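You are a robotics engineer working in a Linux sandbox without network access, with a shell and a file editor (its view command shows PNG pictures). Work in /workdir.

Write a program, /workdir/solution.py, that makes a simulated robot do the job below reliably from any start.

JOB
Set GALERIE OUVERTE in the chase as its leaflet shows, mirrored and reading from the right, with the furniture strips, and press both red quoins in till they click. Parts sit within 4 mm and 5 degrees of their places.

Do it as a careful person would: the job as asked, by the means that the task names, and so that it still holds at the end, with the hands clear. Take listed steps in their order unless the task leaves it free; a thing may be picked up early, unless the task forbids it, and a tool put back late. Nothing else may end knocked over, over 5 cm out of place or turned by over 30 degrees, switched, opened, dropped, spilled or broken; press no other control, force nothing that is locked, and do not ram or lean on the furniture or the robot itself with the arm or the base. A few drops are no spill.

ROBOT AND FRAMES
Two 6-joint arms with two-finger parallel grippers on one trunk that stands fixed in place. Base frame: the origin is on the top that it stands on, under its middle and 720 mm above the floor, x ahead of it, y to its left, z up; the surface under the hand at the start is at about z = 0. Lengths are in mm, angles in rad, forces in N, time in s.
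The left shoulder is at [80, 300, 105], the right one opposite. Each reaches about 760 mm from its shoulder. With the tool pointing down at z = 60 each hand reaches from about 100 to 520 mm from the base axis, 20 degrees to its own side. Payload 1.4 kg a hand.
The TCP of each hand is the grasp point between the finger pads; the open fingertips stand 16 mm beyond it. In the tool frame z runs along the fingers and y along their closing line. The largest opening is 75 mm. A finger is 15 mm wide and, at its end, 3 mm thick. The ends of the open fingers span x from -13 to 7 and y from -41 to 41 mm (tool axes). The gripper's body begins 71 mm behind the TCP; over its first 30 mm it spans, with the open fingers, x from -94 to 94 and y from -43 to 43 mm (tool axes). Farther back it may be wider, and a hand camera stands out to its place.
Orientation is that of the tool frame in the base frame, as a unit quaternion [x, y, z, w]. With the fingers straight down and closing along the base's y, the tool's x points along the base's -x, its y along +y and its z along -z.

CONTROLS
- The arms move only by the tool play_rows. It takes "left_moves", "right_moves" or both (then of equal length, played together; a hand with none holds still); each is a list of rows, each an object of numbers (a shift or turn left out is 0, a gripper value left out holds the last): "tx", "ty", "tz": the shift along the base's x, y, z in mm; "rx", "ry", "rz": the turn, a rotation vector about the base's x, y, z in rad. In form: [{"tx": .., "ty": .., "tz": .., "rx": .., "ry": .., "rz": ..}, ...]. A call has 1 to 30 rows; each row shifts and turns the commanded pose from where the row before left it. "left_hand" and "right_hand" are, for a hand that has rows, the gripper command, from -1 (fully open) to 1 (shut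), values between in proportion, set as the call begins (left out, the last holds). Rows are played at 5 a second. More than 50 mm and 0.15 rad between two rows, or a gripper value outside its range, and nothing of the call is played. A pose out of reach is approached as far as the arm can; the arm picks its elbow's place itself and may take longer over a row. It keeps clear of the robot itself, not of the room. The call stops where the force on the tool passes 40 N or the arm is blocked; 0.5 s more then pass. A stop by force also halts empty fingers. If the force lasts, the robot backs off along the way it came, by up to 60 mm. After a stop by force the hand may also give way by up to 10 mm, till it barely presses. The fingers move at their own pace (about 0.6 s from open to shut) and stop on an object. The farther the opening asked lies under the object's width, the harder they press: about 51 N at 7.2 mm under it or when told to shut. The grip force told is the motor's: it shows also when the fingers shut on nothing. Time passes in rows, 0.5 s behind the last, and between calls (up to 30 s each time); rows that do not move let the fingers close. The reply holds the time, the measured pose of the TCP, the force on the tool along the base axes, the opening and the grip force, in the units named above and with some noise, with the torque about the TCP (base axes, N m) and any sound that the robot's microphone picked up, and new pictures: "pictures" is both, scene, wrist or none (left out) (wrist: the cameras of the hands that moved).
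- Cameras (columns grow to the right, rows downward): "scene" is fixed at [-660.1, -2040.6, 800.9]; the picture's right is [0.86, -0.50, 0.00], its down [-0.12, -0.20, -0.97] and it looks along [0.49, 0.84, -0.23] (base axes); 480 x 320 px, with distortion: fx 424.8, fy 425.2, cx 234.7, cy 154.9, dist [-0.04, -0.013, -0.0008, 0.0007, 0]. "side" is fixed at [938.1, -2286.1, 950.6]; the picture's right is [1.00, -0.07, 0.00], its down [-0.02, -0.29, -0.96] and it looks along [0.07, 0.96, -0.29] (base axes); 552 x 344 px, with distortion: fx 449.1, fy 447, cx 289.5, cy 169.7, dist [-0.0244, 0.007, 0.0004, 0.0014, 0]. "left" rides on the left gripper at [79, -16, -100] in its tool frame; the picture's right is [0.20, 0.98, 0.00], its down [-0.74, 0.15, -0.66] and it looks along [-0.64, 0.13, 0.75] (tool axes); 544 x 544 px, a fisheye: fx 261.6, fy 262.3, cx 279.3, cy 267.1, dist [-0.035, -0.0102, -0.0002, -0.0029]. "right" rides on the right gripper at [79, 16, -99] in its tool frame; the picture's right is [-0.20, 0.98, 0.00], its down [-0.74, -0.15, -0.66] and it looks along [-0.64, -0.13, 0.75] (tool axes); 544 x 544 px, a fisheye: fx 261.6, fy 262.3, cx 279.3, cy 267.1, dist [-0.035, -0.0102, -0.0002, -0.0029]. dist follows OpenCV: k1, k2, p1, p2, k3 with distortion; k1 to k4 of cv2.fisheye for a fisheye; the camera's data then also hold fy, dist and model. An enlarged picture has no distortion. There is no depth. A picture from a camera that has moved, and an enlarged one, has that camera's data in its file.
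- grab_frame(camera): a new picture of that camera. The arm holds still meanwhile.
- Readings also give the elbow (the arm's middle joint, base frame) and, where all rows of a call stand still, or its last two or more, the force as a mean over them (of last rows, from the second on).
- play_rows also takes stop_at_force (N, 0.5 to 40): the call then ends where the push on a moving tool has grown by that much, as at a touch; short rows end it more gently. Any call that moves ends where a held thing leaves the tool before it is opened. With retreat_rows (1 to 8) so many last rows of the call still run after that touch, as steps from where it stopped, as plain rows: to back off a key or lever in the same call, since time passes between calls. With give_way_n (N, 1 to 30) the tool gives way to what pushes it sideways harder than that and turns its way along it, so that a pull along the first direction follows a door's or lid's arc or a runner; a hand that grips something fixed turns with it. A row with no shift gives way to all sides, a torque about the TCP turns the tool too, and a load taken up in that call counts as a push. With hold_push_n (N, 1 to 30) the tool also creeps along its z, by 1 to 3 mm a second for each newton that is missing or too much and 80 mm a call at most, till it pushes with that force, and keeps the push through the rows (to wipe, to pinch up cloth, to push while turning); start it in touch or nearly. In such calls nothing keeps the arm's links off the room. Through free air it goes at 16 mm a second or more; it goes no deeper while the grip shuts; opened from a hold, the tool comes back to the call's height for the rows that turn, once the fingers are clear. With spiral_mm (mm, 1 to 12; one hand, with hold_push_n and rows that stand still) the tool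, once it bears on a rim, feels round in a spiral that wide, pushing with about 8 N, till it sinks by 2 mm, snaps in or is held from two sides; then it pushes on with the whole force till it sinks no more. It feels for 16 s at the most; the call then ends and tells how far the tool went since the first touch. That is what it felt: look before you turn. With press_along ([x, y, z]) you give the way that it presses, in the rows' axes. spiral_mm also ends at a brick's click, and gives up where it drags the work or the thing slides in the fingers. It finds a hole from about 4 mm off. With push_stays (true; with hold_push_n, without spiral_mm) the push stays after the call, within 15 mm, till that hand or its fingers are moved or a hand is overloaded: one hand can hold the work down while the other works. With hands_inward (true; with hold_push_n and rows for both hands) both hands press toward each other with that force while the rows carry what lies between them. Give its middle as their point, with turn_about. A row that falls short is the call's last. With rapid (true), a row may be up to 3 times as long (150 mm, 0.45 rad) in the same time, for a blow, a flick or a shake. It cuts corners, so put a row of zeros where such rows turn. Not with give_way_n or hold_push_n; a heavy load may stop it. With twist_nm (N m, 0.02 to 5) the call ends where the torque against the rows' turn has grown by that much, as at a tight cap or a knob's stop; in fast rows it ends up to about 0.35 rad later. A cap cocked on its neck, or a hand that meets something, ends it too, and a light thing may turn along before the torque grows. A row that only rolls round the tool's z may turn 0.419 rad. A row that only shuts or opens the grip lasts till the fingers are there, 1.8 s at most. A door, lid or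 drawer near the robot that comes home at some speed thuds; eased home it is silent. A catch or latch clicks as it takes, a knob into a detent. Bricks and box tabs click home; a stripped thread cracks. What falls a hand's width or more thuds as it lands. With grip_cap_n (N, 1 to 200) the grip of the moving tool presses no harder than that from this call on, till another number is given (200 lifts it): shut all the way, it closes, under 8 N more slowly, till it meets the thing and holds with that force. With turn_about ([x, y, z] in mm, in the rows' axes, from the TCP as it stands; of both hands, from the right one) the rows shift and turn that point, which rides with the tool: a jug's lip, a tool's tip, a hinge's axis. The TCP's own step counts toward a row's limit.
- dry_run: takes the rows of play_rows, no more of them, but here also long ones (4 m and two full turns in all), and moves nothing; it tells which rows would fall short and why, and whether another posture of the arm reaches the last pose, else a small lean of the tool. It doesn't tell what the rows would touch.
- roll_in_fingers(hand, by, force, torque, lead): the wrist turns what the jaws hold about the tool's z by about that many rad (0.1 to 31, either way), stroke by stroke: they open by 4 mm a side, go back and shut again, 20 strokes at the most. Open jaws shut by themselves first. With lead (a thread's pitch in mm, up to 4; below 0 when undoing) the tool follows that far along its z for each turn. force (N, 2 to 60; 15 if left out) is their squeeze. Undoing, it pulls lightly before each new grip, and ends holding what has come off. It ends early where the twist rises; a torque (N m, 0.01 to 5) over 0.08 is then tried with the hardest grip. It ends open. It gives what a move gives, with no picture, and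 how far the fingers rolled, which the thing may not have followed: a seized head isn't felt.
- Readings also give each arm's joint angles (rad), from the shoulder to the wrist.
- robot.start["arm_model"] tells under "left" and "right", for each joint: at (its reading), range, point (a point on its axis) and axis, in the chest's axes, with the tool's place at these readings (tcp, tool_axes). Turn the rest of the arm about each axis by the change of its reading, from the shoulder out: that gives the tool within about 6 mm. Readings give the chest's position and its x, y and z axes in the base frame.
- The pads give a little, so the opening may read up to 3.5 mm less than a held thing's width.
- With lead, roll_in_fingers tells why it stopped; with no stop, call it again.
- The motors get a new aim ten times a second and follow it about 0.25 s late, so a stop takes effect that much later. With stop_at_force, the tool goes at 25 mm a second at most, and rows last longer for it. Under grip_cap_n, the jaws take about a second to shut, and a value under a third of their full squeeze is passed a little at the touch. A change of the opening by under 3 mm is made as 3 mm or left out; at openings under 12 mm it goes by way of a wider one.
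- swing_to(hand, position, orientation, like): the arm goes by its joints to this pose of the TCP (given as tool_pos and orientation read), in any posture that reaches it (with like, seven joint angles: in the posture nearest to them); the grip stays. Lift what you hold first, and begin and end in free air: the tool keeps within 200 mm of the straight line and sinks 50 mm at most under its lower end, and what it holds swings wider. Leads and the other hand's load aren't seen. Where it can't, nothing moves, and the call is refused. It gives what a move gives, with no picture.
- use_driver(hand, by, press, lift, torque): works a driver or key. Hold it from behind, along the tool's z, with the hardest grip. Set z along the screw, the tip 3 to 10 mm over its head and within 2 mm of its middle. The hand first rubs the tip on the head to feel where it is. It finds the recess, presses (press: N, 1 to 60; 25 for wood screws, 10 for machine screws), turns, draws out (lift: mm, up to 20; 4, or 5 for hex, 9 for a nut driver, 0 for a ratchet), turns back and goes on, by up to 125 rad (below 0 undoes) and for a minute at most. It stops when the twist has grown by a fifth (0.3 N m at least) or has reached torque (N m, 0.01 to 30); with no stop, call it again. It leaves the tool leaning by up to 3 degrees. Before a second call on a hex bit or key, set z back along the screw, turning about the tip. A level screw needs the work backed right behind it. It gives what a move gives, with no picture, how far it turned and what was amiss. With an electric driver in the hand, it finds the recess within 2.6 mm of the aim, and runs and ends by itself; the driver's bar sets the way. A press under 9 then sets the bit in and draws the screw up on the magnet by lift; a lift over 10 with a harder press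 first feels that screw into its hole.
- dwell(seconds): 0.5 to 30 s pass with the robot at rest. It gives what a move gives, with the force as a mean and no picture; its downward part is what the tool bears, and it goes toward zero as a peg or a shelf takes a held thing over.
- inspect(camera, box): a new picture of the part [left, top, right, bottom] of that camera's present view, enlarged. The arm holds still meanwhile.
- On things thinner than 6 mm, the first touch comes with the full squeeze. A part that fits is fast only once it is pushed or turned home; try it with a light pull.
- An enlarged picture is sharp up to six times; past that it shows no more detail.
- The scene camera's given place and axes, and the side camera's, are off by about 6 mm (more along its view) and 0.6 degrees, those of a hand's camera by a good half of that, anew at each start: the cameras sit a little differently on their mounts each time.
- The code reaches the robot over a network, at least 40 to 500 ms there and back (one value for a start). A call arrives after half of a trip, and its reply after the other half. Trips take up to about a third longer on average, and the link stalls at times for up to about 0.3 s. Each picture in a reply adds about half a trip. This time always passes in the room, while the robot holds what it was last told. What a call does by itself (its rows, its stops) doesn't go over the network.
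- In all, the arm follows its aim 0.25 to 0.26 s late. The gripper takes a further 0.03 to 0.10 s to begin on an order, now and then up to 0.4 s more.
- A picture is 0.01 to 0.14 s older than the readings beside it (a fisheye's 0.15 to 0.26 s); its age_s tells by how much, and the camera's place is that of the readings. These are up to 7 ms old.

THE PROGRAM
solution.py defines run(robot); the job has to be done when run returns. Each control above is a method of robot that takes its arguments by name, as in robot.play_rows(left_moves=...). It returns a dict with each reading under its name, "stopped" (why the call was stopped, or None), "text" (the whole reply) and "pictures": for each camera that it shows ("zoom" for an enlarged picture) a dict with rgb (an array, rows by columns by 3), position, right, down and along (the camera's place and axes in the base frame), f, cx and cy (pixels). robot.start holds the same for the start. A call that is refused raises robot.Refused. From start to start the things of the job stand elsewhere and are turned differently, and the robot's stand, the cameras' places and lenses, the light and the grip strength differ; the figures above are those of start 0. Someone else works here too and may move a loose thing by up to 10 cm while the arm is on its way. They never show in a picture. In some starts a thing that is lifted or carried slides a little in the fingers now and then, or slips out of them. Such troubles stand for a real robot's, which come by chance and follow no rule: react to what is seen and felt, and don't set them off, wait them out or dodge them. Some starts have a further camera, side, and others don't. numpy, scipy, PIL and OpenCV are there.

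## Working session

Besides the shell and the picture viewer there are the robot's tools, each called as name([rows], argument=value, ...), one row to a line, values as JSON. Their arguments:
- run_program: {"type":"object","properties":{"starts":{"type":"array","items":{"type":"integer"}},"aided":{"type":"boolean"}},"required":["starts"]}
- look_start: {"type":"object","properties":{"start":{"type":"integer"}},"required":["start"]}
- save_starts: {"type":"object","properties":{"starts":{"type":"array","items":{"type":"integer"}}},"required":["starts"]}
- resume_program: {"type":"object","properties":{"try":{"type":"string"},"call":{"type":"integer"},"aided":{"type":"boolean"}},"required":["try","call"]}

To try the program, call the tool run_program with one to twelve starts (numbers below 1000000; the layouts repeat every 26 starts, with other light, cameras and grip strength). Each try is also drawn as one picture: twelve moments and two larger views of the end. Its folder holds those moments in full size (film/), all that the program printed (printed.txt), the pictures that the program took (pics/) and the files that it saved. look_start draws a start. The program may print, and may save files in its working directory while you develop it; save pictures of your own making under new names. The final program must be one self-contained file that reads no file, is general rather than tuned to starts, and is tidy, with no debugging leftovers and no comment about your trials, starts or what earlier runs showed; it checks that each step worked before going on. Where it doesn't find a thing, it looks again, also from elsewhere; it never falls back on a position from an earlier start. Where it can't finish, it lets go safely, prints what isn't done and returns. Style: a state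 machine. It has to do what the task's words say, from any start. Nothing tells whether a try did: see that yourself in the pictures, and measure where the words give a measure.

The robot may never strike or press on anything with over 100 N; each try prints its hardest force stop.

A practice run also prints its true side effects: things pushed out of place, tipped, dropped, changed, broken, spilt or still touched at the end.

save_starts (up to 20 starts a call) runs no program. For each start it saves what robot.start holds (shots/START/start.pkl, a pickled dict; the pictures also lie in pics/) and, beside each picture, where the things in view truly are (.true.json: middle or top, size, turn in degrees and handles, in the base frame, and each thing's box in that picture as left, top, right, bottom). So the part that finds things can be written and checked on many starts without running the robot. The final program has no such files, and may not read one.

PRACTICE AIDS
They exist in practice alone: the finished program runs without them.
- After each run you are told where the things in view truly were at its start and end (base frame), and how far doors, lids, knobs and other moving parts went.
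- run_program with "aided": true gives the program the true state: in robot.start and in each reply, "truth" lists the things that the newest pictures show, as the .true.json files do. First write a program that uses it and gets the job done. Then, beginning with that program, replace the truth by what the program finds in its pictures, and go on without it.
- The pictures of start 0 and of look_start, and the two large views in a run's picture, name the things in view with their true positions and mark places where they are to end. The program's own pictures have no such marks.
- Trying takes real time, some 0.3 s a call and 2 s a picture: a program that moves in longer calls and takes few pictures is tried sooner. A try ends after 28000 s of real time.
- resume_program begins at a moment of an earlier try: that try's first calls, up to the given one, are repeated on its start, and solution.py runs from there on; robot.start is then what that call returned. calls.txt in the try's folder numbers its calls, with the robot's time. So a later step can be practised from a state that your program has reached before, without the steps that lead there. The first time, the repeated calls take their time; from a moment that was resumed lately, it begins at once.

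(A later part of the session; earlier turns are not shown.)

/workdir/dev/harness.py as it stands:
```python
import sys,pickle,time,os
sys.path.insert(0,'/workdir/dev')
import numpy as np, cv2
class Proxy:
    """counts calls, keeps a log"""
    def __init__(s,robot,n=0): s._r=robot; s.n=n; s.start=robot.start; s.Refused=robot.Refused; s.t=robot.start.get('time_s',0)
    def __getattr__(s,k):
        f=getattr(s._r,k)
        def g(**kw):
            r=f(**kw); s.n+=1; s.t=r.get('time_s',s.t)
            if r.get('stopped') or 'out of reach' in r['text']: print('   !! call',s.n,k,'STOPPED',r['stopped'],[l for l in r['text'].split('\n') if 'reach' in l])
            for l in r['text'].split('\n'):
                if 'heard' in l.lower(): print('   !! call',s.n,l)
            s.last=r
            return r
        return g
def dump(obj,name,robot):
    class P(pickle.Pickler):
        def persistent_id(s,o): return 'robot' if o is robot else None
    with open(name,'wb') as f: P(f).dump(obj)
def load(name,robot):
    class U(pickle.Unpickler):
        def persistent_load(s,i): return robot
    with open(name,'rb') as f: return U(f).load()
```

```bash
cd /workdir/dev; cat p2b_detect.py p3_arm.py
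```

```text
# ---------------------------------------------------------------------------- finding things

MODELS = {kind: Thing(kind) for kind in ("board", "chase", *LETTER_WIDTH, *BAR_SIZE)}
TWO_WAYS_ALIKE = ("board", "O", "I", *BAR_SIZE)
SHARP_RANGE = 340.0
# How far a pose may be off in x, y, z and about these axes.
KNOWN = np.zeros(6)
RESTING = np.array([0.7, 0.7, 0.0, 0.0, 0.0, 0.012])
SLID = np.array([4.0, 4.0, 0.0, 0.0, 0.0, 0.1])
ASKEW = np.array([4.0, 4.0, 4.0, 0.15, 0.15, 0.1])
CAMERA = np.array([3.0, 3.0, 3.0, 0.02, 0.02, 0.02])


class Patch:
    """A square of a picture as seen from above, with how much better each colour of the palette
    explains each of its cells than the known things do."""

    def __init__(self, view, things, centre, radius, cell):
        self.eye, self.cell = view.eye, cell
        self.points = square_grid(centre, int(radius / cell), cell)
        shape = self.points.shape[:2]
        self.rays = (self.points - self.eye) / np.linalg.norm(self.points - self.eye, axis=2, keepdims=True)
        pixels = view.project(self.points.reshape(-1, 3)).reshape(*shape, 2)
        errors = (tone(view.colours_at(pixels)) - PALETTE_TONE[:, None, None]) / (0.33, 0.11, 0.06)
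        misfit = np.minimum((errors ** 2).sum(axis=3), 12).astype(np.float32)
        self.known = cast(things, self.eye, self.rays.reshape(-1, 3))[2].reshape(shape)
        # Beyond the board there may be anything, so other colours than the table's count less there.
        misfit[MATERIAL["table"]] = np.minimum(misfit[MATERIAL["table"]], 5)
        self.gains = (np.take_along_axis(misfit, self.known[None], axis=0) - misfit) * view.is_clear(pixels)

    def match(self, thing, reach):
        """Shifts a thing from the patch's middle to where it gains most; gives the gain and the thing."""
        border = int(reach / self.cell)
        rays = self.rays[border:-border, border:-border]
        distance, colour = (a.reshape(rays.shape[:2]) for a in thing.hit(self.eye, rays.reshape(-1, 3)))
        scores = sum(cv2.matchTemplate(self.gains[index], np.float32((colour == index) & (distance < np.inf)),
                                       cv2.TM_CCORR) for index in np.unique(colour[distance < np.inf]))
        shift = (np.array(np.unravel_index(scores.argmax(), scores.shape)) - border) * self.cell
        return scores.max() * self.cell ** 2, thing.at(pose((*shift, 0)) @ thing.pose)


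def best_matches(view, things, candidates, reach):
    """Tries candidates that stand at one spot; gives (gain, thing) pairs, the best first."""
    size = max(length(thing.size) for thing in candidates)
    patch = Patch(view, things, candidates[0].centre, size / 2 + 15 + reach, max(1.5, size / 100))
    return sorted((patch.match(thing, reach) for thing in candidates), key=lambda pair: -pair[0])


def search(view, things, kinds, foot, reach):
    """The thing of one of these kinds, standing near foot, that best explains the picture."""
    step = np.pi / (12 if kinds[0] in LETTER_WIDTH else 24)
    candidates = [MODELS[kind].at(flat(*foot, yaw)) for kind in kinds
                  for yaw in np.arange(-np.pi / 2, (0.5 if kind in TWO_WAYS_ALIKE else 1.5) * np.pi - 0.01, step)]
    results = []
    for gain, thing in best_matches(view, things, candidates, reach)[:4]:
        for angle, near in ((step / 2, reach / 2), (step / 5, reach / 4)):
            turned = [thing.at(nudged(thing.pose, np.r_[np.zeros(5), k * angle])) for k in (0, -1, 1)]
            gain, thing = best_matches(view, things, turned, near)[0]
        results.append((gain, thing))
    return max(results, key=lambda pair: pair[0])


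def corners_in_sight(view, thing):
    corners = np.c_[thing.footprint(), np.full(4, thing.centre[2])]
    return view.is_clear(view.project(corners)) & (np.linalg.norm(corners - view.eye, axis=1) < 1.3 * SHARP_RANGE)


def camera_over_board(view):
    """The camera's pose in the board's own frame, or None unless a corner of the board shows."""
    _, board = search(view, [], ["board"], (*view.eye[:2], 0), 450)
    spreads = {view: np.array([0, 0, 8, 0.07, 0.07, 0]), board: 5 * SLID}
    found = fit(view, [board], spreads, (30, 20, 12, 8, 5, 3, 2))[board]
    if found.sight > 50 and found.share > 0.6 and corners_in_sight(view, board).any():
        return inverse(board.pose) @ view.pose
    return None


def strange_spots(view, things):
    """Middle and area of each patch on the board that the known things don't explain."""
    patch = Patch(view, things, (*view.eye[:2], BOARD_TOP + 10), 270, 3.0)
    bare = np.isin(patch.known, (MATERIAL["board"], MATERIAL["iron"]))
    near = np.linalg.norm(patch.points - view.eye, axis=2) < SHARP_RANGE
    odd = np.uint8((patch.gains[MATERIAL["wood"]:].max(axis=0) > 5) & bare & near)
    odd = cv2.morphologyEx(cv2.morphologyEx(odd, cv2.MORPH_OPEN, np.ones((2, 2))), cv2.MORPH_CLOSE, np.ones((3, 3)))
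    count, labels = cv2.connectedComponents(odd)
    blobs = sorted((patch.points[labels == label] for label in range(1, count)), key=len, reverse=True)
    return [(blob.mean(axis=0), len(blob) * patch.cell ** 2) for blob in blobs if len(blob) > 30]


def height_under(things, point):
    return 200.0 - cast(things, np.array([*point[:2], 200.0]), np.array([[0.0, 0.0, -1.0]]))[0][0]


def refine(view, things, thing):
    """Fits a thing as it stands, or else raised or leaning, if that suits the picture clearly better."""
    start, outcomes = thing.pose, []
    for spread, lift, handicap in ((SLID, 0, 0), (ASKEW, 0, 0.15), (ASKEW, 6, 0.15)):
        thing.pose = pose(lift * (view.eye - thing.centre) / (view.eye - thing.centre)[2]) @ start
        found = fit(view, things + [thing], {view: KNOWN, thing: spread}, (8, 5, 3, 2))[thing]
        outcomes.append((found.share - handicap, found, thing.pose))
        if found.share > 0.75:
            break
    _, found, thing.pose = max(outcomes, key=lambda outcome: outcome[0])
    return found


def identify(view, things, spot, families):
    """The thing that stands at a spot, or None if none shows there whole and clearly.

    families gives lists of kinds of like size, each with how far its middle may lie from the spot.
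    """
    foot = (*spot[:2], height_under(things, spot))
    results = [search(view, things, kinds, foot, reach) for kinds, reach in families]
    results.sort(key=lambda pair: -pair[0])
    for gain, thing in results:
        if gain < max(0.5 * results[0][0], 1.5 * thing.size[0] * thing.size[1]):
            continue
        found = refine(view, things, thing)
        if found.sight > 25 and found.both_ways > 0.55:
            return thing if corners_in_sight(view, thing).sum() >= (2 if thing.kind == "chase" else 4) else None
    return None


# ---------------------------------------------------------------------------- the scene

PART_FAMILIES = ((list(LETTER_WIDTH), 18), (["quoin"], 18), (["short strip"], 50), (["long strip"], 80))


def overlap(outline, other):
    hulls = [cv2.convexHull(np.float32(points[:, :2])) for points in (outline, other)]
    return cv2.intersectConvexConvex(*hulls)[0]


class Scene:
    """What is known of the board, the chase, the loose parts and the parts that are set."""

    def __init__(self, board):
        self.board, self.chase, self.loose, self.set = board, None, [], []
        self.chase_was = None

    @property
    def things(self):
        return [self.board] + self.loose + ([self.chase] + self.set if self.chase else [])

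    def locate(self, view, held, unsure):
        """Fits the view and the things in it; gives what fit gives, or None if they don't agree."""
        starts = {mover: mover.pose for mover in self.things + [view]}
        outcomes = []
        for doubt, radii in ((1, (12, 7, 4, 2)), (3, (28, 18, 12, 7, 4, 2))):
            spreads = {thing: RESTING for thing in self.things}
            spreads.update({**unsure, self.board: KNOWN, view: doubt * CAMERA})
            found = fit(view, self.things + held, spreads, radii)
            agreed = sum(sight * share for sight, share, _ in found.values() if share > 0.55)
            outcomes.append((agreed, found, {mover: mover.pose for mover in starts}))
            for mover, start in starts.items():
                mover.pose = start
            if agreed > 0.6 * sum(each.sight for each in found.values()):
                break
        agreed, found, poses = max(outcomes, key=lambda outcome: outcome[0])
        if agreed < 50:
            return None
        view.pose = poses[view]
        for thing, (sight, share, _) in found.items():
            if sight > 15 and share > 0.5 and length(thing.centre - view.eye) < SHARP_RANGE:
                thing.pose = poses[thing]
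        return found

    def forget_missing(self, view, found):
        """Drops the chase and the loose parts that are not where they were."""
        def is_gone(thing):
            is_near = length(thing.centre - view.eye) < SHARP_RANGE
            return is_near and found[thing].sight > 30 and found[thing].both_ways < 0.35
        self.loose = [part for part in self.loose if not is_gone(part)]
        if self.chase and is_gone(self.chase):
            self.chase, self.chase_was = None, self.chase.pose

    def discover(self, view, held):
        """Adds the things that show in the view and are not yet known."""
        for spot, area in strange_spots(view, self.things + held):
            if any(length((spot - part.centre)[:2]) < 12 for part in self.things[1:]):
                continue
            if area > 7000 and not self.chase:
                self.chase = identify(view, self.things + held, spot, [(["chase"], 120)])
                for part in self.set if self.chase else []:
                    part.pose = self.chase.pose @ inverse(self.chase_was) @ part.pose
            elif area < 7000:
                part = identify(view, self.things + held, spot, PART_FAMILIES)
                if part:
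                    self.add(part)

    def add(self, part):
        """Takes in a part, in place of any that was thought to stand there."""
        self.loose = [other for other in self.loose if overlap(other.footprint(), part.footprint()) < 100]
        self.loose.append(part)

    def is_free(self, outline, height, but):
        """Tells whether nothing but one thing rises above a height within an outline."""
        for thing in self.things:
            if thing is not but and length(thing.centre[:2] - outline.mean(axis=0)[:2]) < 300:
                for low, high, _ in thing.boxes:
                    corners = apply(thing.pose, list(itertools.product(*zip(low, high))))
                    if corners[:, 2].max() > height and overlap(outline, corners) > 0:
                        return False
        return True


# ---------------------------------------------------------------------------- the arms

DOWN = turn((0, np.pi, 0))
ROW_KEYS = ("tx", "ty", "tz", "rx", "ry", "rz")
FULL_OPENING = 75.0


def shifted(matrix, x=0.0, y=0.0, z=0.0):
    return pose((x, y, z)) @ matrix


def between(start, end, share):
    """A tool pose on the straight way from start to end, whose yaw never passes half a turn."""
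    yaws = np.array([yaw_of(start), yaw_of(end)])
    leans = [difference(turn((0, 0, -yaw)) @ tool, DOWN)[3:] for yaw, tool in zip(yaws, (start, end))]
    weights = np.array([1 - share, share])
    position = weights @ (start[:3, 3], end[:3, 3])
    return flat(*position, weights @ yaws) @ turn(weights @ leans) @ DOWN


class Arm:
    """An arm that is moved by its tool's true pose.

    How far the readings are off that pose is learnt from the hand camera's pictures, as offsets
    of the joints, the base and the tool.
    """

    def __init__(self, robot, side):
        self.robot, self.side = robot, side
        model = robot.start["arm_model"][side]
        self.real_joints = np.flatnonzero(np.any(model["axis"], axis=1))
        self.rest, self.limits, pivots, axes = (np.array(model[key], float)[self.real_joints]
                                                for key in ("at", "range", "point", "axis"))
        chest = pose(robot.start["chest position"], np.array(robot.start["chest axes"]).T)
        self.pivots = apply(chest, pivots)
        self.axes = axes @ chest[:3, :3].T / np.linalg.norm(axes, axis=1)[:, None]
        self.rest_tool = chest @ pose(model["tcp"], Rotation.from_matrix(np.array(model["tool_axes"]).T).as_matrix())
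        spread = np.r_[[0.03] * 6, [0.012] * 6, [0.004] * 6, 8, 8, 5, 0.01, 0.01, 0.02, 2, 2, 2, 0.01, 0.01, 0.01]
        self.offsets, self.doubt = np.zeros(len(spread)), np.diag(spread ** 2)
        self.heard = ""
        self.take(robot.start)
        self.aim, self.unsure_of_aim = self.read, 0.3
        self.seen_at, self.remainder = self.joints, np.zeros(6)
        self.held, self.grip, self.width = None, None, 0.0
        self.given_mount = inverse(self.read) @ camera_pose(robot.start["pictures"][side])
        self.mount, self.mounts = self.given_mount, []
        self.view_in(robot.start["pictures"][side])

    def take(self, reply):
        rotation = Rotation.from_quat(reply[self.side + "_orientation"]).as_matrix()
        self.read = pose(reply[self.side + "_tool_pos"], rotation)
        self.joints = np.array(reply[self.side + "_joint angles"])[self.real_joints]
        self.opening = reply[self.side + "_grip_width"]
        self.force = np.array(reply[self.side + "_contact_force"])
        self.heard += str(reply.get("heard") or "")
        self.reply = reply

    def has_lost_hold(self):
        return self.held is not None and self.opening < self.width - 5

    def view_in(self, picture):
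        """The view in a new picture.  The first few with open fingers also tell where the camera sits."""
        if self.opening > FULL_OPENING - 1 and len(self.mounts) < 5:
            view = View(picture, self.tool @ self.mount, self.mount, self.opening)
            self.mounts.append(mount_by_fingers(view, self.given_mount, self.opening)[:3, 3])
            self.mount = pose(np.median(self.mounts, axis=0), self.given_mount[:3, :3])
        return View(picture, self.tool @ self.mount, self.mount, self.opening)

    # ---- kinematics

    def forward(self, joints):
        """The tool's pose at these joint angles, and how it moves with each of them."""
        frame, lines = np.eye(4), []
        turns = Rotation.from_rotvec(self.axes * (joints - self.rest)[:, None]).as_matrix()
        for pivot, axis, rotation in zip(self.pivots, self.axes, turns):
            lines.append((apply(frame, pivot), frame[:3, :3] @ axis))
            frame = frame @ pose(pivot - rotation @ pivot, rotation)
        tool = frame @ self.rest_tool
        pivots, axes = np.array(lines).transpose(1, 0, 2)
        return tool, np.c_[np.cross(axes, tool[:3, 3] - pivots), axes].T

    def joints_for(self, tool):
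        """The joint angles for this reading of the tool's pose, or None beyond the arm's length."""
        joints = self.rest.copy()
        joints[0] = np.arctan2(*(tool[:3, 3] - self.pivots[0])[1::-1])
        joints[5] = joints[0] - yaw_of(tool)
        for _ in range(15):
            reached, jacobian = self.forward(joints)
            step = np.linalg.lstsq(jacobian, difference(tool, reached), rcond=None)[0]
            joints = joints + step / max(1.0, np.abs(step).max() / 0.4)
            if np.abs(step).max() < 1e-3:
                return joints
        return None

    def reaches(self, tool, margin=0.04):
        joints = self.joints_for(self.reading_for(tool))
        return joints is not None and np.all(np.abs(joints - self.limits.mean(axis=1))
                                             < np.ptp(self.limits, axis=1) / 2 - margin)

    # ---- readings and truth

    def _influence(self, joints):
        tool, jacobian = self.forward(joints)
        of_base = np.eye(6)
        of_base[:3, 3:] = np.cross(np.eye(3), tool[:3, 3] - self.pivots[0]).T
        return np.c_[jacobian, jacobian * jacobian[2] / 300, jacobian * (joints - self.rest),
                     of_base, np.kron(np.eye(2), tool[:3, :3])]

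    def error_at(self, joints):
        nearness = np.exp(-np.sum((joints - self.seen_at) ** 2) / 0.5)
        return self._influence(joints) @ self.offsets + nearness * self.remainder

    def learn(self, tool):
        """Takes in where a picture has shown the tool to be."""
        error, influence = difference(tool, self.read), self._influence(self.joints)
        noise = np.diag(np.array([0.8, 0.8, 0.6, 0.007, 0.007, 0.007]) ** 2)
        gain = np.linalg.solve(influence @ self.doubt @ influence.T + noise, influence @ self.doubt).T
        self.offsets = self.offsets + gain @ (error - influence @ self.offsets)
        self.doubt = self.doubt - gain @ influence @ self.doubt
        self.seen_at, self.remainder = self.joints, error - influence @ self.offsets

    @property
    def tool(self):
        return nudged(self.read, self.error_at(self.joints))

    def reading_for(self, tool):
        reading = tool
        for _ in range(2):
            joints = self.joints_for(reading)
            reading = nudged(tool, -self.error_at(self.joints if joints is None else joints))
        return reading

    # ---- moving

    def play(self, aims, opening=None, **options):
        """Plays one row for each commanded pose; tells whether they all ran."""
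        for first in range(0, len(aims), 30):
            batch = aims[first:first + 30]
            rows = [dict(zip(ROW_KEYS, difference(aim, before).tolist()))
                    for before, aim in zip([self.aim] + batch, batch)]
            if opening is not None:
                options[self.side + "_hand"] = float(np.clip(1 - 2 * opening / FULL_OPENING, -1, 1))
            self.take(self.robot.play_rows(**{self.side + "_moves": rows}, **options))
            if self.held is not None:
                self.held.pose = self.tool @ self.grip
            if self.reply["stopped"] or "out of reach" in self.reply["text"]:
                self.aim, self.unsure_of_aim = self.read, 1.0
                return False
            self.aim = batch[-1]
        return True

    def move(self, tool, pace=40.0, opening=None, **options):
        """Goes straight to a pose, by at most about pace mm a row, and slows down toward its end."""
        start, goal = self.aim, self.reading_for(tool)
        step = difference(goal, start)
        turning = max(length(step[3:]), abs(yaw_of(goal) - yaw_of(start)))
        count = max(int(np.ceil(max(length(step[:3]) / pace, turning / 0.135))), 1)
        shares = np.minimum(np.r_[np.arange(1, count), count - 0.3, count, count] / count, 1)
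        return self.play([between(start, goal, share) for share in shares], opening, **options)

    def fly(self, tool, pace=40.0, opening=None):
        """A move through free air, after which the distance to the command is the arm's sag."""
        if not self.move(tool, pace, opening):
            return False
        self.aim = nudged(self.aim, self.unsure_of_aim * difference(self.read, self.aim))
        self.unsure_of_aim = max(self.unsure_of_aim / (1 + self.unsure_of_aim), 0.12)
        return True

    def settle(self, tool, tolerance):
        """Makes up for the joints' friction by commanding a little beyond the pose."""
        goal, most = self.reading_for(tool), np.array([7, 7, 7, 0.03, 0.03, 0.03])
        for share in (1.0, 0.7, 0.7):
            missing = difference(tool, self.tool)
            if np.all(np.abs(missing[:3]) < tolerance) and length(missing[3:]) < 0.015:
                break
            beyond = np.clip(difference(self.aim, goal) + share * missing, -most, most)
            if not self.play([nudged(goal, beyond)] * 2):
                return False
        return True

    def set_fingers(self, opening):
        return self.play([self.aim], opening)
```

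```bash
cd /workdir/dev; cat p4_job.py; cat wrap.py; cat dig.sh
```

```text
# ---------------------------------------------------------------------------- the forme

AHEAD, RIGHTWARD, UP = np.array([(1.0, 0, 0), (0, -1.0, 0), (0, 0, 1.0)])


@dataclass(eq=False)
class Slot:
    """A part's place in the chase's frame.

    The part is lowered a little off its place, shoved against its neighbour while it is held, and
    pushed home once the finger on its far side is out.  Where it only just fits, it is shoved at
    the entry height, over the rim and with its leading edge tilted down, and lowered afterwards.
    """
    kind: str
    place: np.ndarray
    shove: np.ndarray
    push: np.ndarray
    entry: float = 0.0
    tilt: float = 0.0
    part: Thing = None
    clicked: bool = False


def forme():
    """The slots in the leaflet's order, each line reading from the right."""
    thickness, short_length, _ = BAR_SIZE["short strip"]
    far, right = HOLLOW[0] / 2, thickness - HOLLOW[1] / 2
    slots = [Slot("short strip", flat(far - short_length / 2, right - thickness / 2, FLOOR, np.pi / 2),
                  AHEAD, RIGHTWARD)]
    for word in ("GALERIE", "OUVERTE"):
        edges = right + np.cumsum([0] + [LETTER_WIDTH[letter] for letter in word])
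        slots += [Slot(letter, flat(far - LETTER_DEPTH / 2, (start + end) / 2, FLOOR), RIGHTWARD, AHEAD)
                  for letter, start, end in zip(word, edges, edges[1:])]
        slots[-1].entry = 15.0
        far -= LETTER_DEPTH + thickness
        slots.append(Slot("long strip", flat(far + thickness / 2, right + BAR_SIZE["long strip"][1] / 2, FLOOR),
                          RIGHTWARD, AHEAD, entry=12.5, tilt=0.05))
    return slots + [Slot("quoin", flat(far - BAR_SIZE["quoin"][0] / 2, seat, FLOOR), AHEAD, np.zeros(3),
                         entry=13.5, tilt=0.08) for seat in SEATS]


# ---------------------------------------------------------------------------- routes

TRAVEL_HEIGHT = 72.0    # of the empty tool
CARRY_HEIGHT = 48.0     # of a carried part's underside


@dataclass
class Route:
    """A way to move a part: hold is the tool's pose in the part's frame.  The goal lies in the
    chase's frame if the route ends in the part's slot, and else in the board's."""
    arm: Arm
    part: Thing
    hold: np.ndarray
    opening: float
    goal: np.ndarray
    into_chase: bool


def at_height(matrix, height):
    return shifted(matrix, z=height - matrix[2, 3])


def upright(part):
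    return flat(*(part.centre - UP * part.size[2] / 2), yaw_of(part.pose))


def width_held(part, hold):
    return np.abs(hold[:3, 1]) @ part.size


def holds_for(part, setting):
    """The ways to hold a part.  In the chase there is room for the fingers on two sides only."""
    across, along = [np.pi / 2, -np.pi / 2], [0.0, np.pi]
    yaws, other_yaws = (along, across) if part.kind == "quoin" else (across, along)
    tips = 7.0 if "strip" in part.kind else 10.0 if part.is_letter else 11.0
    if setting:
        clear_of_neighbour = max(0.0, 10.5 - part.size[1] / 2)
        return [flat(0, clear_of_neighbour, tips + TIP, yaw) @ DOWN for yaw in yaws]
    offsets = (0, 35, -35) if "strip" in part.kind else (0,)
    return [flat(0, offset, tips, yaw) @ turn((0, lean, 0)) @ pose(TIP * UP) @ DOWN
            for lean in (0, 0.35, -0.35) for offset in offsets
            for yaw in (yaws if "strip" in part.kind else yaws + other_yaws)]


def opening_for(scene, part, place, hold):
    """An opening with which the fingers get down beside a part at a place, or None."""
    tool = place @ hold
    for room in (22, 14, 8):
        opening = min(width_held(part, hold) + room, FULL_OPENING)
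        outlines = [apply(tool, [(x, side * (opening / 2 + y), TIP) for x in (-16, 8) for y in (0, 5)])
                    for side in (-1, 1)]
        if all(scene.is_free(outline, outline[:, 2].min() - 1, part) for outline in outlines):
            return opening
    return None


def works_at(arm, tool, margin=0.025):
    """Tells whether an arm reaches a pose and the air above it, this far from its joints' limits."""
    return arm.reaches(tool, margin) and arm.reaches(shifted(tool, z=TRAVEL_HEIGHT - 36), margin)


def setting_route(scene, arm, part, place, slot, margin=0.025):
    """The route that takes a part from a place straight to its slot, or None."""
    half_turns = (0, 1) if "strip" in part.kind else (0,)
    for hold, half_turn in itertools.product(holds_for(part, True), half_turns):
        goal = slot.place @ turn(half_turn * np.pi * UP)
        faces_well = abs(yaw_of(goal @ hold) - np.pi / 4) < 1
        if faces_well and works_at(arm, place @ hold, margin) and works_at(arm, scene.chase.pose @ goal @ hold):
            opening = opening_for(scene, part, place, hold)
            if opening:
                return Route(arm, part, hold, opening, goal, True)
    return None


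def free_places(scene, part, toward):
    """Places on the board with room around a part, those on its way to a pose first."""
    spots = apply(scene.board.pose, square_grid(BOARD_TOP * UP, 15, 25.0).reshape(-1, 3))
    yaws = np.arange(-4, 4) * np.pi / 4

    def detour(option):
        spot, yaw = option
        turning = abs(wrap(yaw - yaw_of(toward))) + 0.5 * abs(wrap(yaw - yaw_of(part.pose)))
        return length(spot - part.centre) + 1.3 * length(spot - toward[:3, 3]) + 60 * turning
    for spot, yaw in sorted(itertools.product(spots, yaws), key=detour):
        stand_in = part.at(flat(*spot, yaw))
        on_board = apply(inverse(scene.board.pose), np.c_[stand_in.footprint(12), np.zeros(4)])
        if (np.all(np.abs(on_board) < scene.board.size / 2)
                and scene.is_free(stand_in.footprint(22), BOARD_TOP + 1, part)):
            yield stand_in.pose


def passing_route(scene, arms, part, slot):
    """A route to a free place from which the right hand can set the part with ease, or None."""
    for hold, arm in itertools.product(holds_for(part, False), arms.values()):
        opening = works_at(arm, upright(part) @ hold) and opening_for(scene, part, upright(part), hold)
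        for place in free_places(scene, part, scene.chase.pose @ slot.place) if opening else []:
            if works_at(arm, place @ hold, 0.075) and setting_route(scene, arms["right"], part, place, slot, 0.075):
                return Route(arm, part, hold, opening, place, False)
    return None


# ---------------------------------------------------------------------------- the job

PARKED = {"left": flat(300, 310, 90, -0.8) @ DOWN, "right": flat(290, -270, 90, 1.0) @ DOWN}
BACK_OFF, GAP, BEYOND = 4.0, 8.5, 3.5
MOST_TRIES = 14


class Trouble(Exception):
    """A step has not gone as it should, and the job has to recover."""


class State(enum.Enum):
    FIND_BOARD = enum.auto()
    SURVEY = enum.auto()
    CHOOSE = enum.auto()
    PICK = enum.auto()
    PUT_ASIDE = enum.auto()
    SET = enum.auto()
    CHECK = enum.auto()
    PUSH = enum.auto()
    PRESS = enum.auto()
    RECOVER = enum.auto()
    FINISH = enum.auto()
    DONE = enum.auto()


class Job:
    """The state machine: each state is the method of its name, and returns the next state."""

    def __init__(self, robot):
        self.robot = robot
        self.arms = {side: Arm(robot, side) for side in ("right", "left")}
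        self.arm = self.arms["right"]
        self.scene = None
        self.slots = forme()
        self.slot = self.route = self.way = None
        self.tries = self.surveys = self.doubts = 0

    def step(self, state):
        try:
            return getattr(self, state.name.lower())()
        except (Trouble, self.robot.Refused) as trouble:
            print(f"{state.name}: {trouble}")
            self.tries += 1
            if state is State.FINISH:
                return State.DONE
            return State.RECOVER if self.scene and self.tries < MOST_TRIES else State.FINISH

    # ---- moving and looking

    def use(self, arm):
        """Makes an arm the working one, with the other out of its way."""
        for other in self.arms.values():
            if other is not arm and length(difference(other.tool, PARKED[other.side])[:3]) > 30:
                self.arm = other
                self.travel(PARKED[other.side])
        self.arm = arm

    def expect(self, ran):
        if self.arm.has_lost_hold():
            raise Trouble(f"the {self.arm.held.kind} has slipped out of the fingers")
        if not ran:
            raise Trouble(self.arm.reply["stopped"] or "a pose was out of reach")

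    def rise(self, height):
        if self.arm.tool[2, 3] < height - 6:
            self.expect(self.arm.fly(at_height(self.arm.tool, height), 15))

    def travel(self, tool, opening=None):
        self.rise(min(tool[2, 3], TRAVEL_HEIGHT))
        self.expect(self.arm.fly(tool, 30 if self.arm.held else 40, opening))

    def overview(self, spot, yaw):
        """Goes high over a spot with open fingers, leaning outward to spare the wrist's range."""
        outward = np.r_[spot[:2] - self.arm.pivots[0, :2], 0]
        lean = turn(0.15 * np.cross(outward, UP) / length(outward))
        for inward, height in ((0, 115), (0, 95), (30, 90), (60, 90), (100, 90)):
            place = np.r_[spot[:2], height] - inward * outward / length(outward)
            tool = pose(place) @ lean @ turn(yaw * UP) @ DOWN
            if self.arm.reaches(tool, 0.05):
                return self.travel(tool, FULL_OPENING)
        raise Trouble("there is no way to look from above")

    def creep(self, tool, pace, tolerance=None):
        """Moves slowly to a pose among the things; gives how far the tool ends from it."""
        self.expect(self.arm.move(tool, pace))
        if tolerance:
            self.expect(self.arm.settle(tool, tolerance))
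        return difference(self.arm.tool, tool)[:3]

    def view(self):
        reply = self.robot.grab_frame(camera=self.arm.side)
        return self.arm.view_in(reply["pictures"][self.arm.side])

    def look(self, unsure=None):
        """Takes a picture, and brings the scene, the tool's pose and the grip up to date."""
        arm, scene, view = self.arm, self.scene, self.view()
        held = [arm.held] if arm.held else []
        found = scene.locate(view, held, unsure or {})
        if found is None:
            raise Trouble("the picture doesn't show the things that it should")
        arm.learn(view.pose @ inverse(arm.mount))
        if arm.held:
            axes = np.abs(arm.tool[:3, :3])
            arm.held.pose = arm.tool @ arm.grip
            spreads = {view: KNOWN, arm.held: np.r_[axes @ (4, 0.6, 4), axes @ (0.012, 0.1, 0.012)]}
            found.update(fit(view, scene.things + held, spreads, (10, 6, 3, 2)))
            if found[arm.held].share > 0.5:
                arm.grip = inverse(arm.tool) @ arm.held.pose
        scene.forget_missing(view, found)
        scene.discover(view, held)
        return view, found

    def release(self):
        arm, part = self.arm, self.arm.held
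        arm.held = None
        self.expect(arm.set_fingers(arm.width + 4))
        self.rise(TRAVEL_HEIGHT - 6)
        return part

    def missing(self):
        """The kinds of thing that are still needed and whose whereabouts are not known."""
        needed = Counter(slot.kind for slot in self.slots if not slot.part)
        return list(needed - Counter(part.kind for part in self.scene.loose)) + ["chase"] * (not self.scene.chase)

    def misplacement(self, slot):
        """How far a part is off its slot, as a shift and a turn in the chase's frame."""
        error = difference(inverse(self.scene.chase.pose) @ upright(slot.part), slot.place)
        error[5] = wrap(error[5], np.pi if "strip" in slot.kind else 2 * np.pi)
        return error

    # ---- states

    def find_board(self):
        """Finds the board with both cameras, and ties both arms to its frame."""
        read, seen = [], []
        for arm, side in zip(self.arms.values(), (-1, 1)):
            self.arm, camera = arm, None
            for x, y in ((320, 340), (320, 420), (390, 300), (260, 340), (380, 400), (300, 220)):
                self.overview(np.array([x, side * y]), 0.0)
                view = self.view()
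                eye, camera = view.eye[:2], camera_over_board(view)
                if camera is not None:
                    break
            else:
                raise Trouble("the board is not to be seen")
            read.append(complex(*eye))
            seen.append(camera)
        on_board = [complex(*camera[:2, 3]) for camera in seen]
        yaw = np.angle((read[1] - read[0]) / (on_board[1] - on_board[0]))
        middle = np.mean(read) - np.exp(1j * yaw) * np.mean(on_board)
        self.scene = Scene(MODELS["board"].at(flat(middle.real, middle.imag, 0, yaw)))
        for arm, camera in zip(self.arms.values(), seen):
            arm.learn(self.scene.board.pose @ camera @ inverse(arm.mount))
        return State.SURVEY

    def survey(self):
        """Looks over the board until all that is needed is found, from other places each time."""
        if self.surveys > 3:
            return State.FINISH
        shift, yaw = ((0, 0), (40, 0.7), (-40, -0.7), (0, 1.3))[self.surveys]
        self.surveys += 1
        for side, (x, y) in itertools.product((-1, 1), ((-45, 270), (60, 270), (35, 130), (-45, 90))):
            if self.missing():
                self.use(self.arms["right" if side < 0 else "left"])
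                self.overview(apply(self.scene.board.pose, (x, side * (y + shift), 0)), -side * yaw)
                self.look()
        return State.CHOOSE

    def choose(self):
        """Picks the next slot, a part for it and the way to bring it there."""
        scene = self.scene
        self.slot = next((slot for slot in self.slots if not slot.part), None)
        if self.slot is None:
            return State.PRESS
        if not scene.chase:
            return State.SURVEY
        parts = sorted((part for part in scene.loose if part.kind == self.slot.kind),
                       key=lambda part: length(part.centre - scene.chase.centre))
        routes = itertools.chain(
            (setting_route(scene, self.arms["right"], part, upright(part), self.slot) for part in parts),
            (passing_route(scene, self.arms, part, self.slot) for part in parts))
        self.route = next(filter(None, routes), None)
        if self.route:
            self.surveys = 0
            return State.PICK
        return State.SURVEY if self.missing() else State.FINISH

    def pick(self):
        route, scene, part = self.route, self.scene, self.route.part
        self.use(route.arm)
        arm, planned = self.arm, upright(part)
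        self.travel(shifted(planned @ route.hold, z=TRAVEL_HEIGHT - BOARD_TOP - 26), route.opening)
        view, found = self.look({part: SLID})
        if part not in scene.loose or length(difference(upright(part), planned) * (1, 1, 1, 0, 0, 60)) > 8:
            raise Trouble(f"the {part.kind} is not where it was")
        if part.is_letter:
            others = [thing for thing in scene.things if thing is not part]
            _, read = search(view, others, list(LETTER_WIDTH), part.pose[:3, 3], 8)
            flipped = abs(wrap(yaw_of(read.pose) - yaw_of(part.pose))) > 1 and part.kind not in TWO_WAYS_ALIKE
            if read.kind != part.kind or flipped:
                scene.add(read)
                raise Trouble(f"what was taken for an upright {part.kind} reads otherwise")
        if not opening_for(scene, part, upright(part), route.hold):
            raise Trouble(f"there is no room for the fingers at the {part.kind}")
        miss = self.creep(upright(part) @ route.hold, 12, (1.5, 1.5, 1.5))
        if length(miss) > 5:
            raise Trouble(f"the fingers don't get down beside the {part.kind}")
        arm.width = width_held(part, route.hold)
        self.expect(arm.set_fingers(0))
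        if abs(arm.opening + 0.7 - arm.width) > 2.5:
            self.expect(arm.set_fingers(route.opening))
            raise Trouble(f"the fingers have not shut on the {part.kind}")
        squared = difference(inverse(arm.tool) @ part.pose, inverse(route.hold)) * (1, 0, 1, 0, 1, 0)
        arm.held, arm.grip = part, nudged(inverse(route.hold), squared)
        scene.loose.remove(part)
        return State.SET if route.into_chase else State.PUT_ASIDE

    def put_aside(self):
        arm, goal = self.arm, self.route.goal
        self.travel(at_height(goal, CARRY_HEIGHT) @ inverse(arm.grip))
        self.look()
        if not self.scene.is_free(arm.held.at(goal).footprint(15), BOARD_TOP + 1, None):
            self.route.goal = self.place_nearby()
            raise Trouble("the place on the board is taken")
        if self.creep(goal @ inverse(arm.grip), 12, (3, 3, 1.5))[2] > 5:
            raise Trouble(f"the {arm.held.kind} doesn't get down to the board")
        part = self.release()
        part.pose = flat(*part.pose[:2, 3], BOARD_TOP, yaw_of(part.pose))
        self.scene.add(part)
        return State.CHOOSE

    def place_nearby(self):
        arm = self.arm
        for place in free_places(self.scene, arm.held, arm.held.pose):
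            if works_at(arm, place @ inverse(arm.grip)):
                return place
        raise Trouble("there is no free place on the board")

    def set(self):
        """Lowers the held part beside its slot, shoves it against its neighbour and lets go."""
        arm, scene, slot = self.arm, self.scene, self.slot

        def tool(shove, height, tilt=0.0):
            step = np.r_[shove * slot.shove - GAP * slot.push + height * UP, tilt * np.cross(UP, slot.shove)]
            return scene.chase.pose @ nudged(self.route.goal, step) @ inverse(arm.grip)
        if scene.chase:
            planned = tool(-BACK_OFF, CARRY_HEIGHT - BOARD_TOP - FLOOR)
            self.travel(planned)
            self.look()
        if not scene.chase:
            self.route.goal, self.route.into_chase = self.place_nearby(), False
            return State.PUT_ASIDE
        before = self.slots[self.slots.index(slot) - 1]
        in_line = arm.held.is_letter and before.kind in LETTER_WIDTH
        back = BACK_OFF + (max(0.0, -self.misplacement(before)[:3] @ slot.shove) if in_line else 0.0)
        self.creep(tool(-back, LETTER_HEIGHT + 3, slot.tilt), 12, (1.2, 1.2, 3))
        if self.creep(tool(-back, slot.entry + 0.5, slot.tilt), 9, (1.5, 1.5, 1.5 if slot.entry else 3))[2] > 5:
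            raise Trouble(f"the {slot.kind} meets something on its way down")
        self.creep(tool(BEYOND, slot.entry + 0.5, slot.tilt), 4)
        if slot.entry and self.creep(tool(BEYOND - 1, -1.5), 5, (9, 9, 5))[2] > 7.5:
            raise Trouble(f"the {slot.kind} doesn't go in")
        slot.part = self.release()
        slot.part.pose = at_height(upright(slot.part), BOARD_TOP + FLOOR + (QUOIN_PROUD if slot.kind == "quoin" else 0))
        scene.set.append(slot.part)
        return State.CHECK

    def check(self):
        """Looks how the part lies: it is at home, or wants a push, or has to be taken up again."""
        slot, scene, part = self.slot, self.scene, self.slot.part
        view, found = self.look({part: SLID})
        if not scene.chase:
            raise Trouble("the chase is not where it was")
        is_seen = found[part].share > 0.6
        if not is_seen:
            others = [thing for thing in scene.things if thing is not part]
            _, match = search(view, others, [part.kind], (*part.centre[:2], BOARD_TOP + FLOOR), 15)
            is_seen = refine(view, others, match).share > 0.55
            if is_seen:
                part.pose = match.pose
        self.doubts = 0 if is_seen else self.doubts + 1
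        if self.doubts % 3:
            raise Trouble(f"the {part.kind} doesn't show clearly")
        corners = apply(part.pose, part.at(np.eye(4)).footprint() @ np.eye(2, 3))
        is_down = is_seen and corners[:, 2].max() < BOARD_TOP + FLOOR + 8
        if is_down:
            part.pose = at_height(upright(part), BOARD_TOP + FLOOR + (QUOIN_PROUD if part.kind == "quoin" else 0))
            fit(view, scene.things, {view: KNOWN, part: SLID}, (4, 3, 2))
        error = self.misplacement(slot)
        lags = [-error[:3] @ way for way in (slot.shove, slot.push)]
        if part.kind == "quoin":
            is_home = is_down and abs(error[0]) < 2.8 and abs(error[1]) < 1.6 and abs(error[5]) < 0.06
        else:
            is_home = is_down and lags[0] < 2.8 and lags[1] < 1.6 and length(error[:2]) < 3.2 and abs(error[5]) < 0.045
        if is_home:
            self.tries = 0
            return State.CHOOSE
        self.tries += 1
        if self.tries >= MOST_TRIES:
            return State.FINISH
        if is_down and part.kind != "quoin" and length(error[:2]) < 18 and abs(error[5]) < 0.25:
            self.way = slot.shove if lags[0] > 2.8 and not slot.entry else slot.push
            return State.PUSH
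        self.reopen(slot, is_seen)
        return State.CHOOSE

    def reopen(self, slot, is_seen):
        self.scene.set.remove(slot.part)
        if is_seen:
            self.scene.add(slot.part)
        slot.part = None

    def push(self):
        """Pushes the part along a way to its stop, with the flat of the shut fingertips."""
        slot, part, way = self.slot, self.slot.part, self.way
        error = self.misplacement(slot)[:3] * (1, 1, 0)
        lag = -error @ way
        face = slot.place[:3, 3] + error - way * (np.abs(way @ slot.place[:3, :3]) @ part.size / 2)
        room = np.abs(way[:2]) @ HOLLOW / 2 + face @ way

        def tool(advance, height):
            yaw = np.arctan2(way[1], way[0]) + np.pi / 2
            return self.scene.chase.pose @ flat(*(face + advance * way + (height + TIP) * UP), yaw) @ DOWN
        start = -min(11.0, room / 2)
        self.travel(tool(start, LETTER_HEIGHT + 8), 0)
        if room < 20:
            self.creep(tool(start, LETTER_HEIGHT + 2), 9, (1.2, 3, 3))
        if self.creep(tool(start, 7), 9, (2.5, 2.5, 2))[2] > 8:
            raise Trouble(f"the fingertips don't get down beside the {part.kind}")
        self.creep(tool(lag - 5 + BEYOND, 7), 5)
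        part.pose = shifted(part.pose, *(lag * self.scene.chase.pose[:3, :3] @ way))
        self.creep(tool(lag - 5 - BACK_OFF, 8), 10)
        self.rise(TRAVEL_HEIGHT)
        return State.CHECK

    def press(self):
        """Presses a quoin down, harder step by step, until it clicks."""
        self.slot = slot = next((slot for slot in self.slots if slot.kind == "quoin" and not slot.clicked), None)
        if slot is None:
            return State.FINISH
        self.use(self.arms["right"])
        arm, quoin = self.arm, slot.part

        def tool(height):
            return upright(quoin) @ flat(0, 0, quoin.size[2] + TIP + height, np.pi / 2) @ DOWN
        self.travel(tool(22), 0)
        self.look()
        self.creep(tool(5), 8, (1.5, 1.5, 3))
        arm.heard = ""
        for depth in range(10, 60, 4):
            ran = arm.move(tool(-depth), 4)
            if arm.heard or not ran or arm.force[2] > 37:
                break
        if not ran:
            arm.aim = shifted(arm.aim, z=-5)
        self.expect(arm.move(tool(0), 12))
        self.travel(tool(35))
        slot.clicked = any(sound in arm.heard for sound in ("snap", "click"))
        if slot.clicked:
            self.tries = 0
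            return State.PRESS
        self.reopen(slot, True)
        raise Trouble("the quoin has not clicked")

    def recover(self):
        """Gets the hand out from among the things, looks, and takes the job up again."""
        arm = self.arm
        if arm.has_lost_hold():
            arm.held = None
        if arm.held:
            self.rise(arm.tool[2, 3] + CARRY_HEIGHT - arm.held.pose[2, 3])
            return State.SET if self.route.into_chase else State.PUT_ASIDE
        self.rise(TRAVEL_HEIGHT)
        self.overview(arm.tool[:3, 3], (yaw_of(arm.tool), 0.0, 0.8)[self.doubts % 3])
        self.look()
        return State.CHECK if self.slot and self.slot.part and self.scene.chase else State.CHOOSE

    def finish(self):
        """Puts down what is held, takes a last look, draws both hands back and tells what is undone."""
        if self.arm.held and not self.arm.has_lost_hold():
            self.route.goal = self.place_nearby()
            self.put_aside()
        self.arm.held = None
        for arm in self.arms.values():
            self.arm = arm
            self.travel(shifted(PARKED[arm.side], z=30), FULL_OPENING)
        return State.DONE

    def undone(self):
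        faults = [f"the {slot.kind} (part {number}) is not set" for number, slot in enumerate(self.slots, 1)
                  if not slot.part]
        return faults + ["a quoin has not clicked" for slot in self.slots if slot.kind == "quoin" and not slot.clicked]


def run(robot):
    job, state = Job(robot), State.FIND_BOARD
    while state is not State.DONE:
        state = job.step(state)
    print("Not done: " + "; ".join(job.undone()) if job.undone() else "The forme is set and locked.")
"""dev wrapper: logging, look dumps, checkpoints"""
from harness import *
from dbg import *
import time,traceback
N={'look':0}
def install(robot):
    Job=M.Job
    for name in('creep','travel','rise'):
        def mk(name,f):
            def g(s,target,*a,**k):
                n=robot.n
                try: return f(s,target,*a,**k)
                finally:
                    A=s.arm
                    if robot.n>n and name!='rise': print('    %-6s c%d(%d) %s err'%(name,robot.n,robot.n-n,A.side[0]),(difference(A.tool,target)*DEG).round(1),'aim-rd',difference(A.aim,A.read)[:3].round(1),'F',A.force,'w',A.opening)
            return g
        setattr(Job,name,mk(name,getattr(Job,name)))
    look0=Job.look; view0=Job.view
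    def view(s):
        v=view0(s); s._v=v; N['look']+=1; A=s.arm
        sc=s.scene
        d=dict(pic=v.picture,pose=v.pose,mount=A.mount,opening=A.opening,side=A.side,read=A.read,joints=A.joints,call=robot.n,
               things=[(t.kind,t.pose,RESTING if t is not sc.board else KNOWN) for t in sc.things] if sc else [],held=(A.held.kind,A.tool@A.grip) if A.held else None,nset=len(sc.set) if sc else 0)
        pickle.dump(d,open('l%03d.pkl'%robot.n,'wb')); return v
    def look(s,unsure=None):
        A=s.arm; before=A.tool; old={t:t.pose for t in s.scene.things}; g0=A.grip; t0=time.process_time()
        v,q=look0(s,unsure); n=sum(a for a,b,_ in q.values())
        print('  look c%d n %d %.2f innov'%(robot.n,n,sum(a*b for a,b,_ in q.values())/n),(difference(A.tool,before)*DEG).round(1),'%.1fs'%(time.process_time()-t0),
              'low:',['%s %d %.2f'%(t.kind,a,b) for t,(a,b,_) in q.items() if a>30 and b<.6])
        if A.held: print('     held',A.held.kind,np.array(q[A.held]),(difference(A.grip,g0)*DEG).round(1))
        for t in unsure or{}: print('     unsure',t.kind,np.array(q[t]),(difference(t.pose,old[t])*DEG).round(1))
        for t in s.scene.things:
            if t not in old: print('     NEW',t.kind,t.pose[:3,3].round(0),'%.0f'%np.degrees(yaw_of(t.pose)))
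        for t in old:
            if t not in s.scene.things: print('     GONE',t.kind,t.pose[:3,3].round(0),np.array(q[t]))
        cv2.imwrite('v%03d.jpg'%robot.n,draw(v,s.scene.things+([A.held] if A.held else []))[...,::-1])
        return v,q
    Job.view=view; Job.look=look
def run(robot,ck=None,upto=None):
    robot=Proxy(robot,0); install(robot)
    if ck:
        job,state,robot.n=load(ck,robot)
        for a in job.arms.values(): a.take(robot.start)
    else: job,state=M.Job(robot),State.FIND_BOARD
    while state is not State.DONE:
        job._v=None
        for a in job.arms.values(): a.reply={k:v for k,v in a.reply.items() if k!='pictures'}
        if state in(State.CHOOSE,State.SET,State.RECOVER,State.PRESS,State.CHECK): dump((job,state,robot.n),'ck%03d_%s.pkl'%(robot.n,state.name),robot)
        t0=time.process_time(); old=state
        print('== %s c%d t%.0f'%(state.name,robot.n,robot.t),(job.slot.kind,job.slots.index(job.slot)) if job.slot and state is not State.CHOOSE else '')
        state=job.step(state)
        if old is State.CHOOSE and state is State.PICK:
            r=job.route; print('   route',r.arm.side,r.part.kind,r.part.pose[:2,3].round(),'toolyaw %.0f'%np.degrees(yaw_of(r.part.pose@r.hold)),'open',r.opening,'chase' if r.into_chase else ('aside',r.goal[:2,3].round(),round(np.degrees(yaw_of(r.goal)))),'%.1fs'%(time.process_time()-t0))
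        if old is State.CHECK and job.slot.part and job.scene.chase: print('   off slot',(job.misplacement(job.slot)*DEG).round(1))
        if upto and state is State.CHOOSE and sum(s.part is not None for s in job.slots)>=upto: break
    print('RESULT',job.undone() or 'all done','t %.0f'%robot.t)
#!/bin/bash
# digest of a run
for d in "$@"; do echo "=== $d"; f=/workdir/runs/$d/printed.txt
awk '/^== CHOOSE/{c=1} c' $f | grep -E "^[A-Z_]+:|NEW|GONE|!!|RESULT|== SURVEY|== RECOVER" | cut -c1-150 | head -40
python3 - $f <<'PY'
import sys,re
L=open(sys.argv[1]).read().split('\n'); out=[]; last=None; n=0
for l in L:
    if l.startswith('== CHECK'): k=l.split("('")[1].split("'")[0][:5]; n+=1
    if 'off slot' in l: last=[float(x) for x in re.findall(r'-?\d+\.?\d*',l)]
    if l.startswith('== CHOOSE') and last: out.append('%s(%.1f,%.1f,%.0f)%s'%(k,last[0],last[1],last[5],'' if n<3 else 'x%d'%n)); last=None; n=0
print(' '.join(out))
big=[l.strip()[:80] for l in L if l.startswith('     held') and max(abs(float(x)) for x in re.findall(r'-?\d+\.?\d*',l.split('] [')[1]))>3]
print('big grip changes:',big)
PY
done
```

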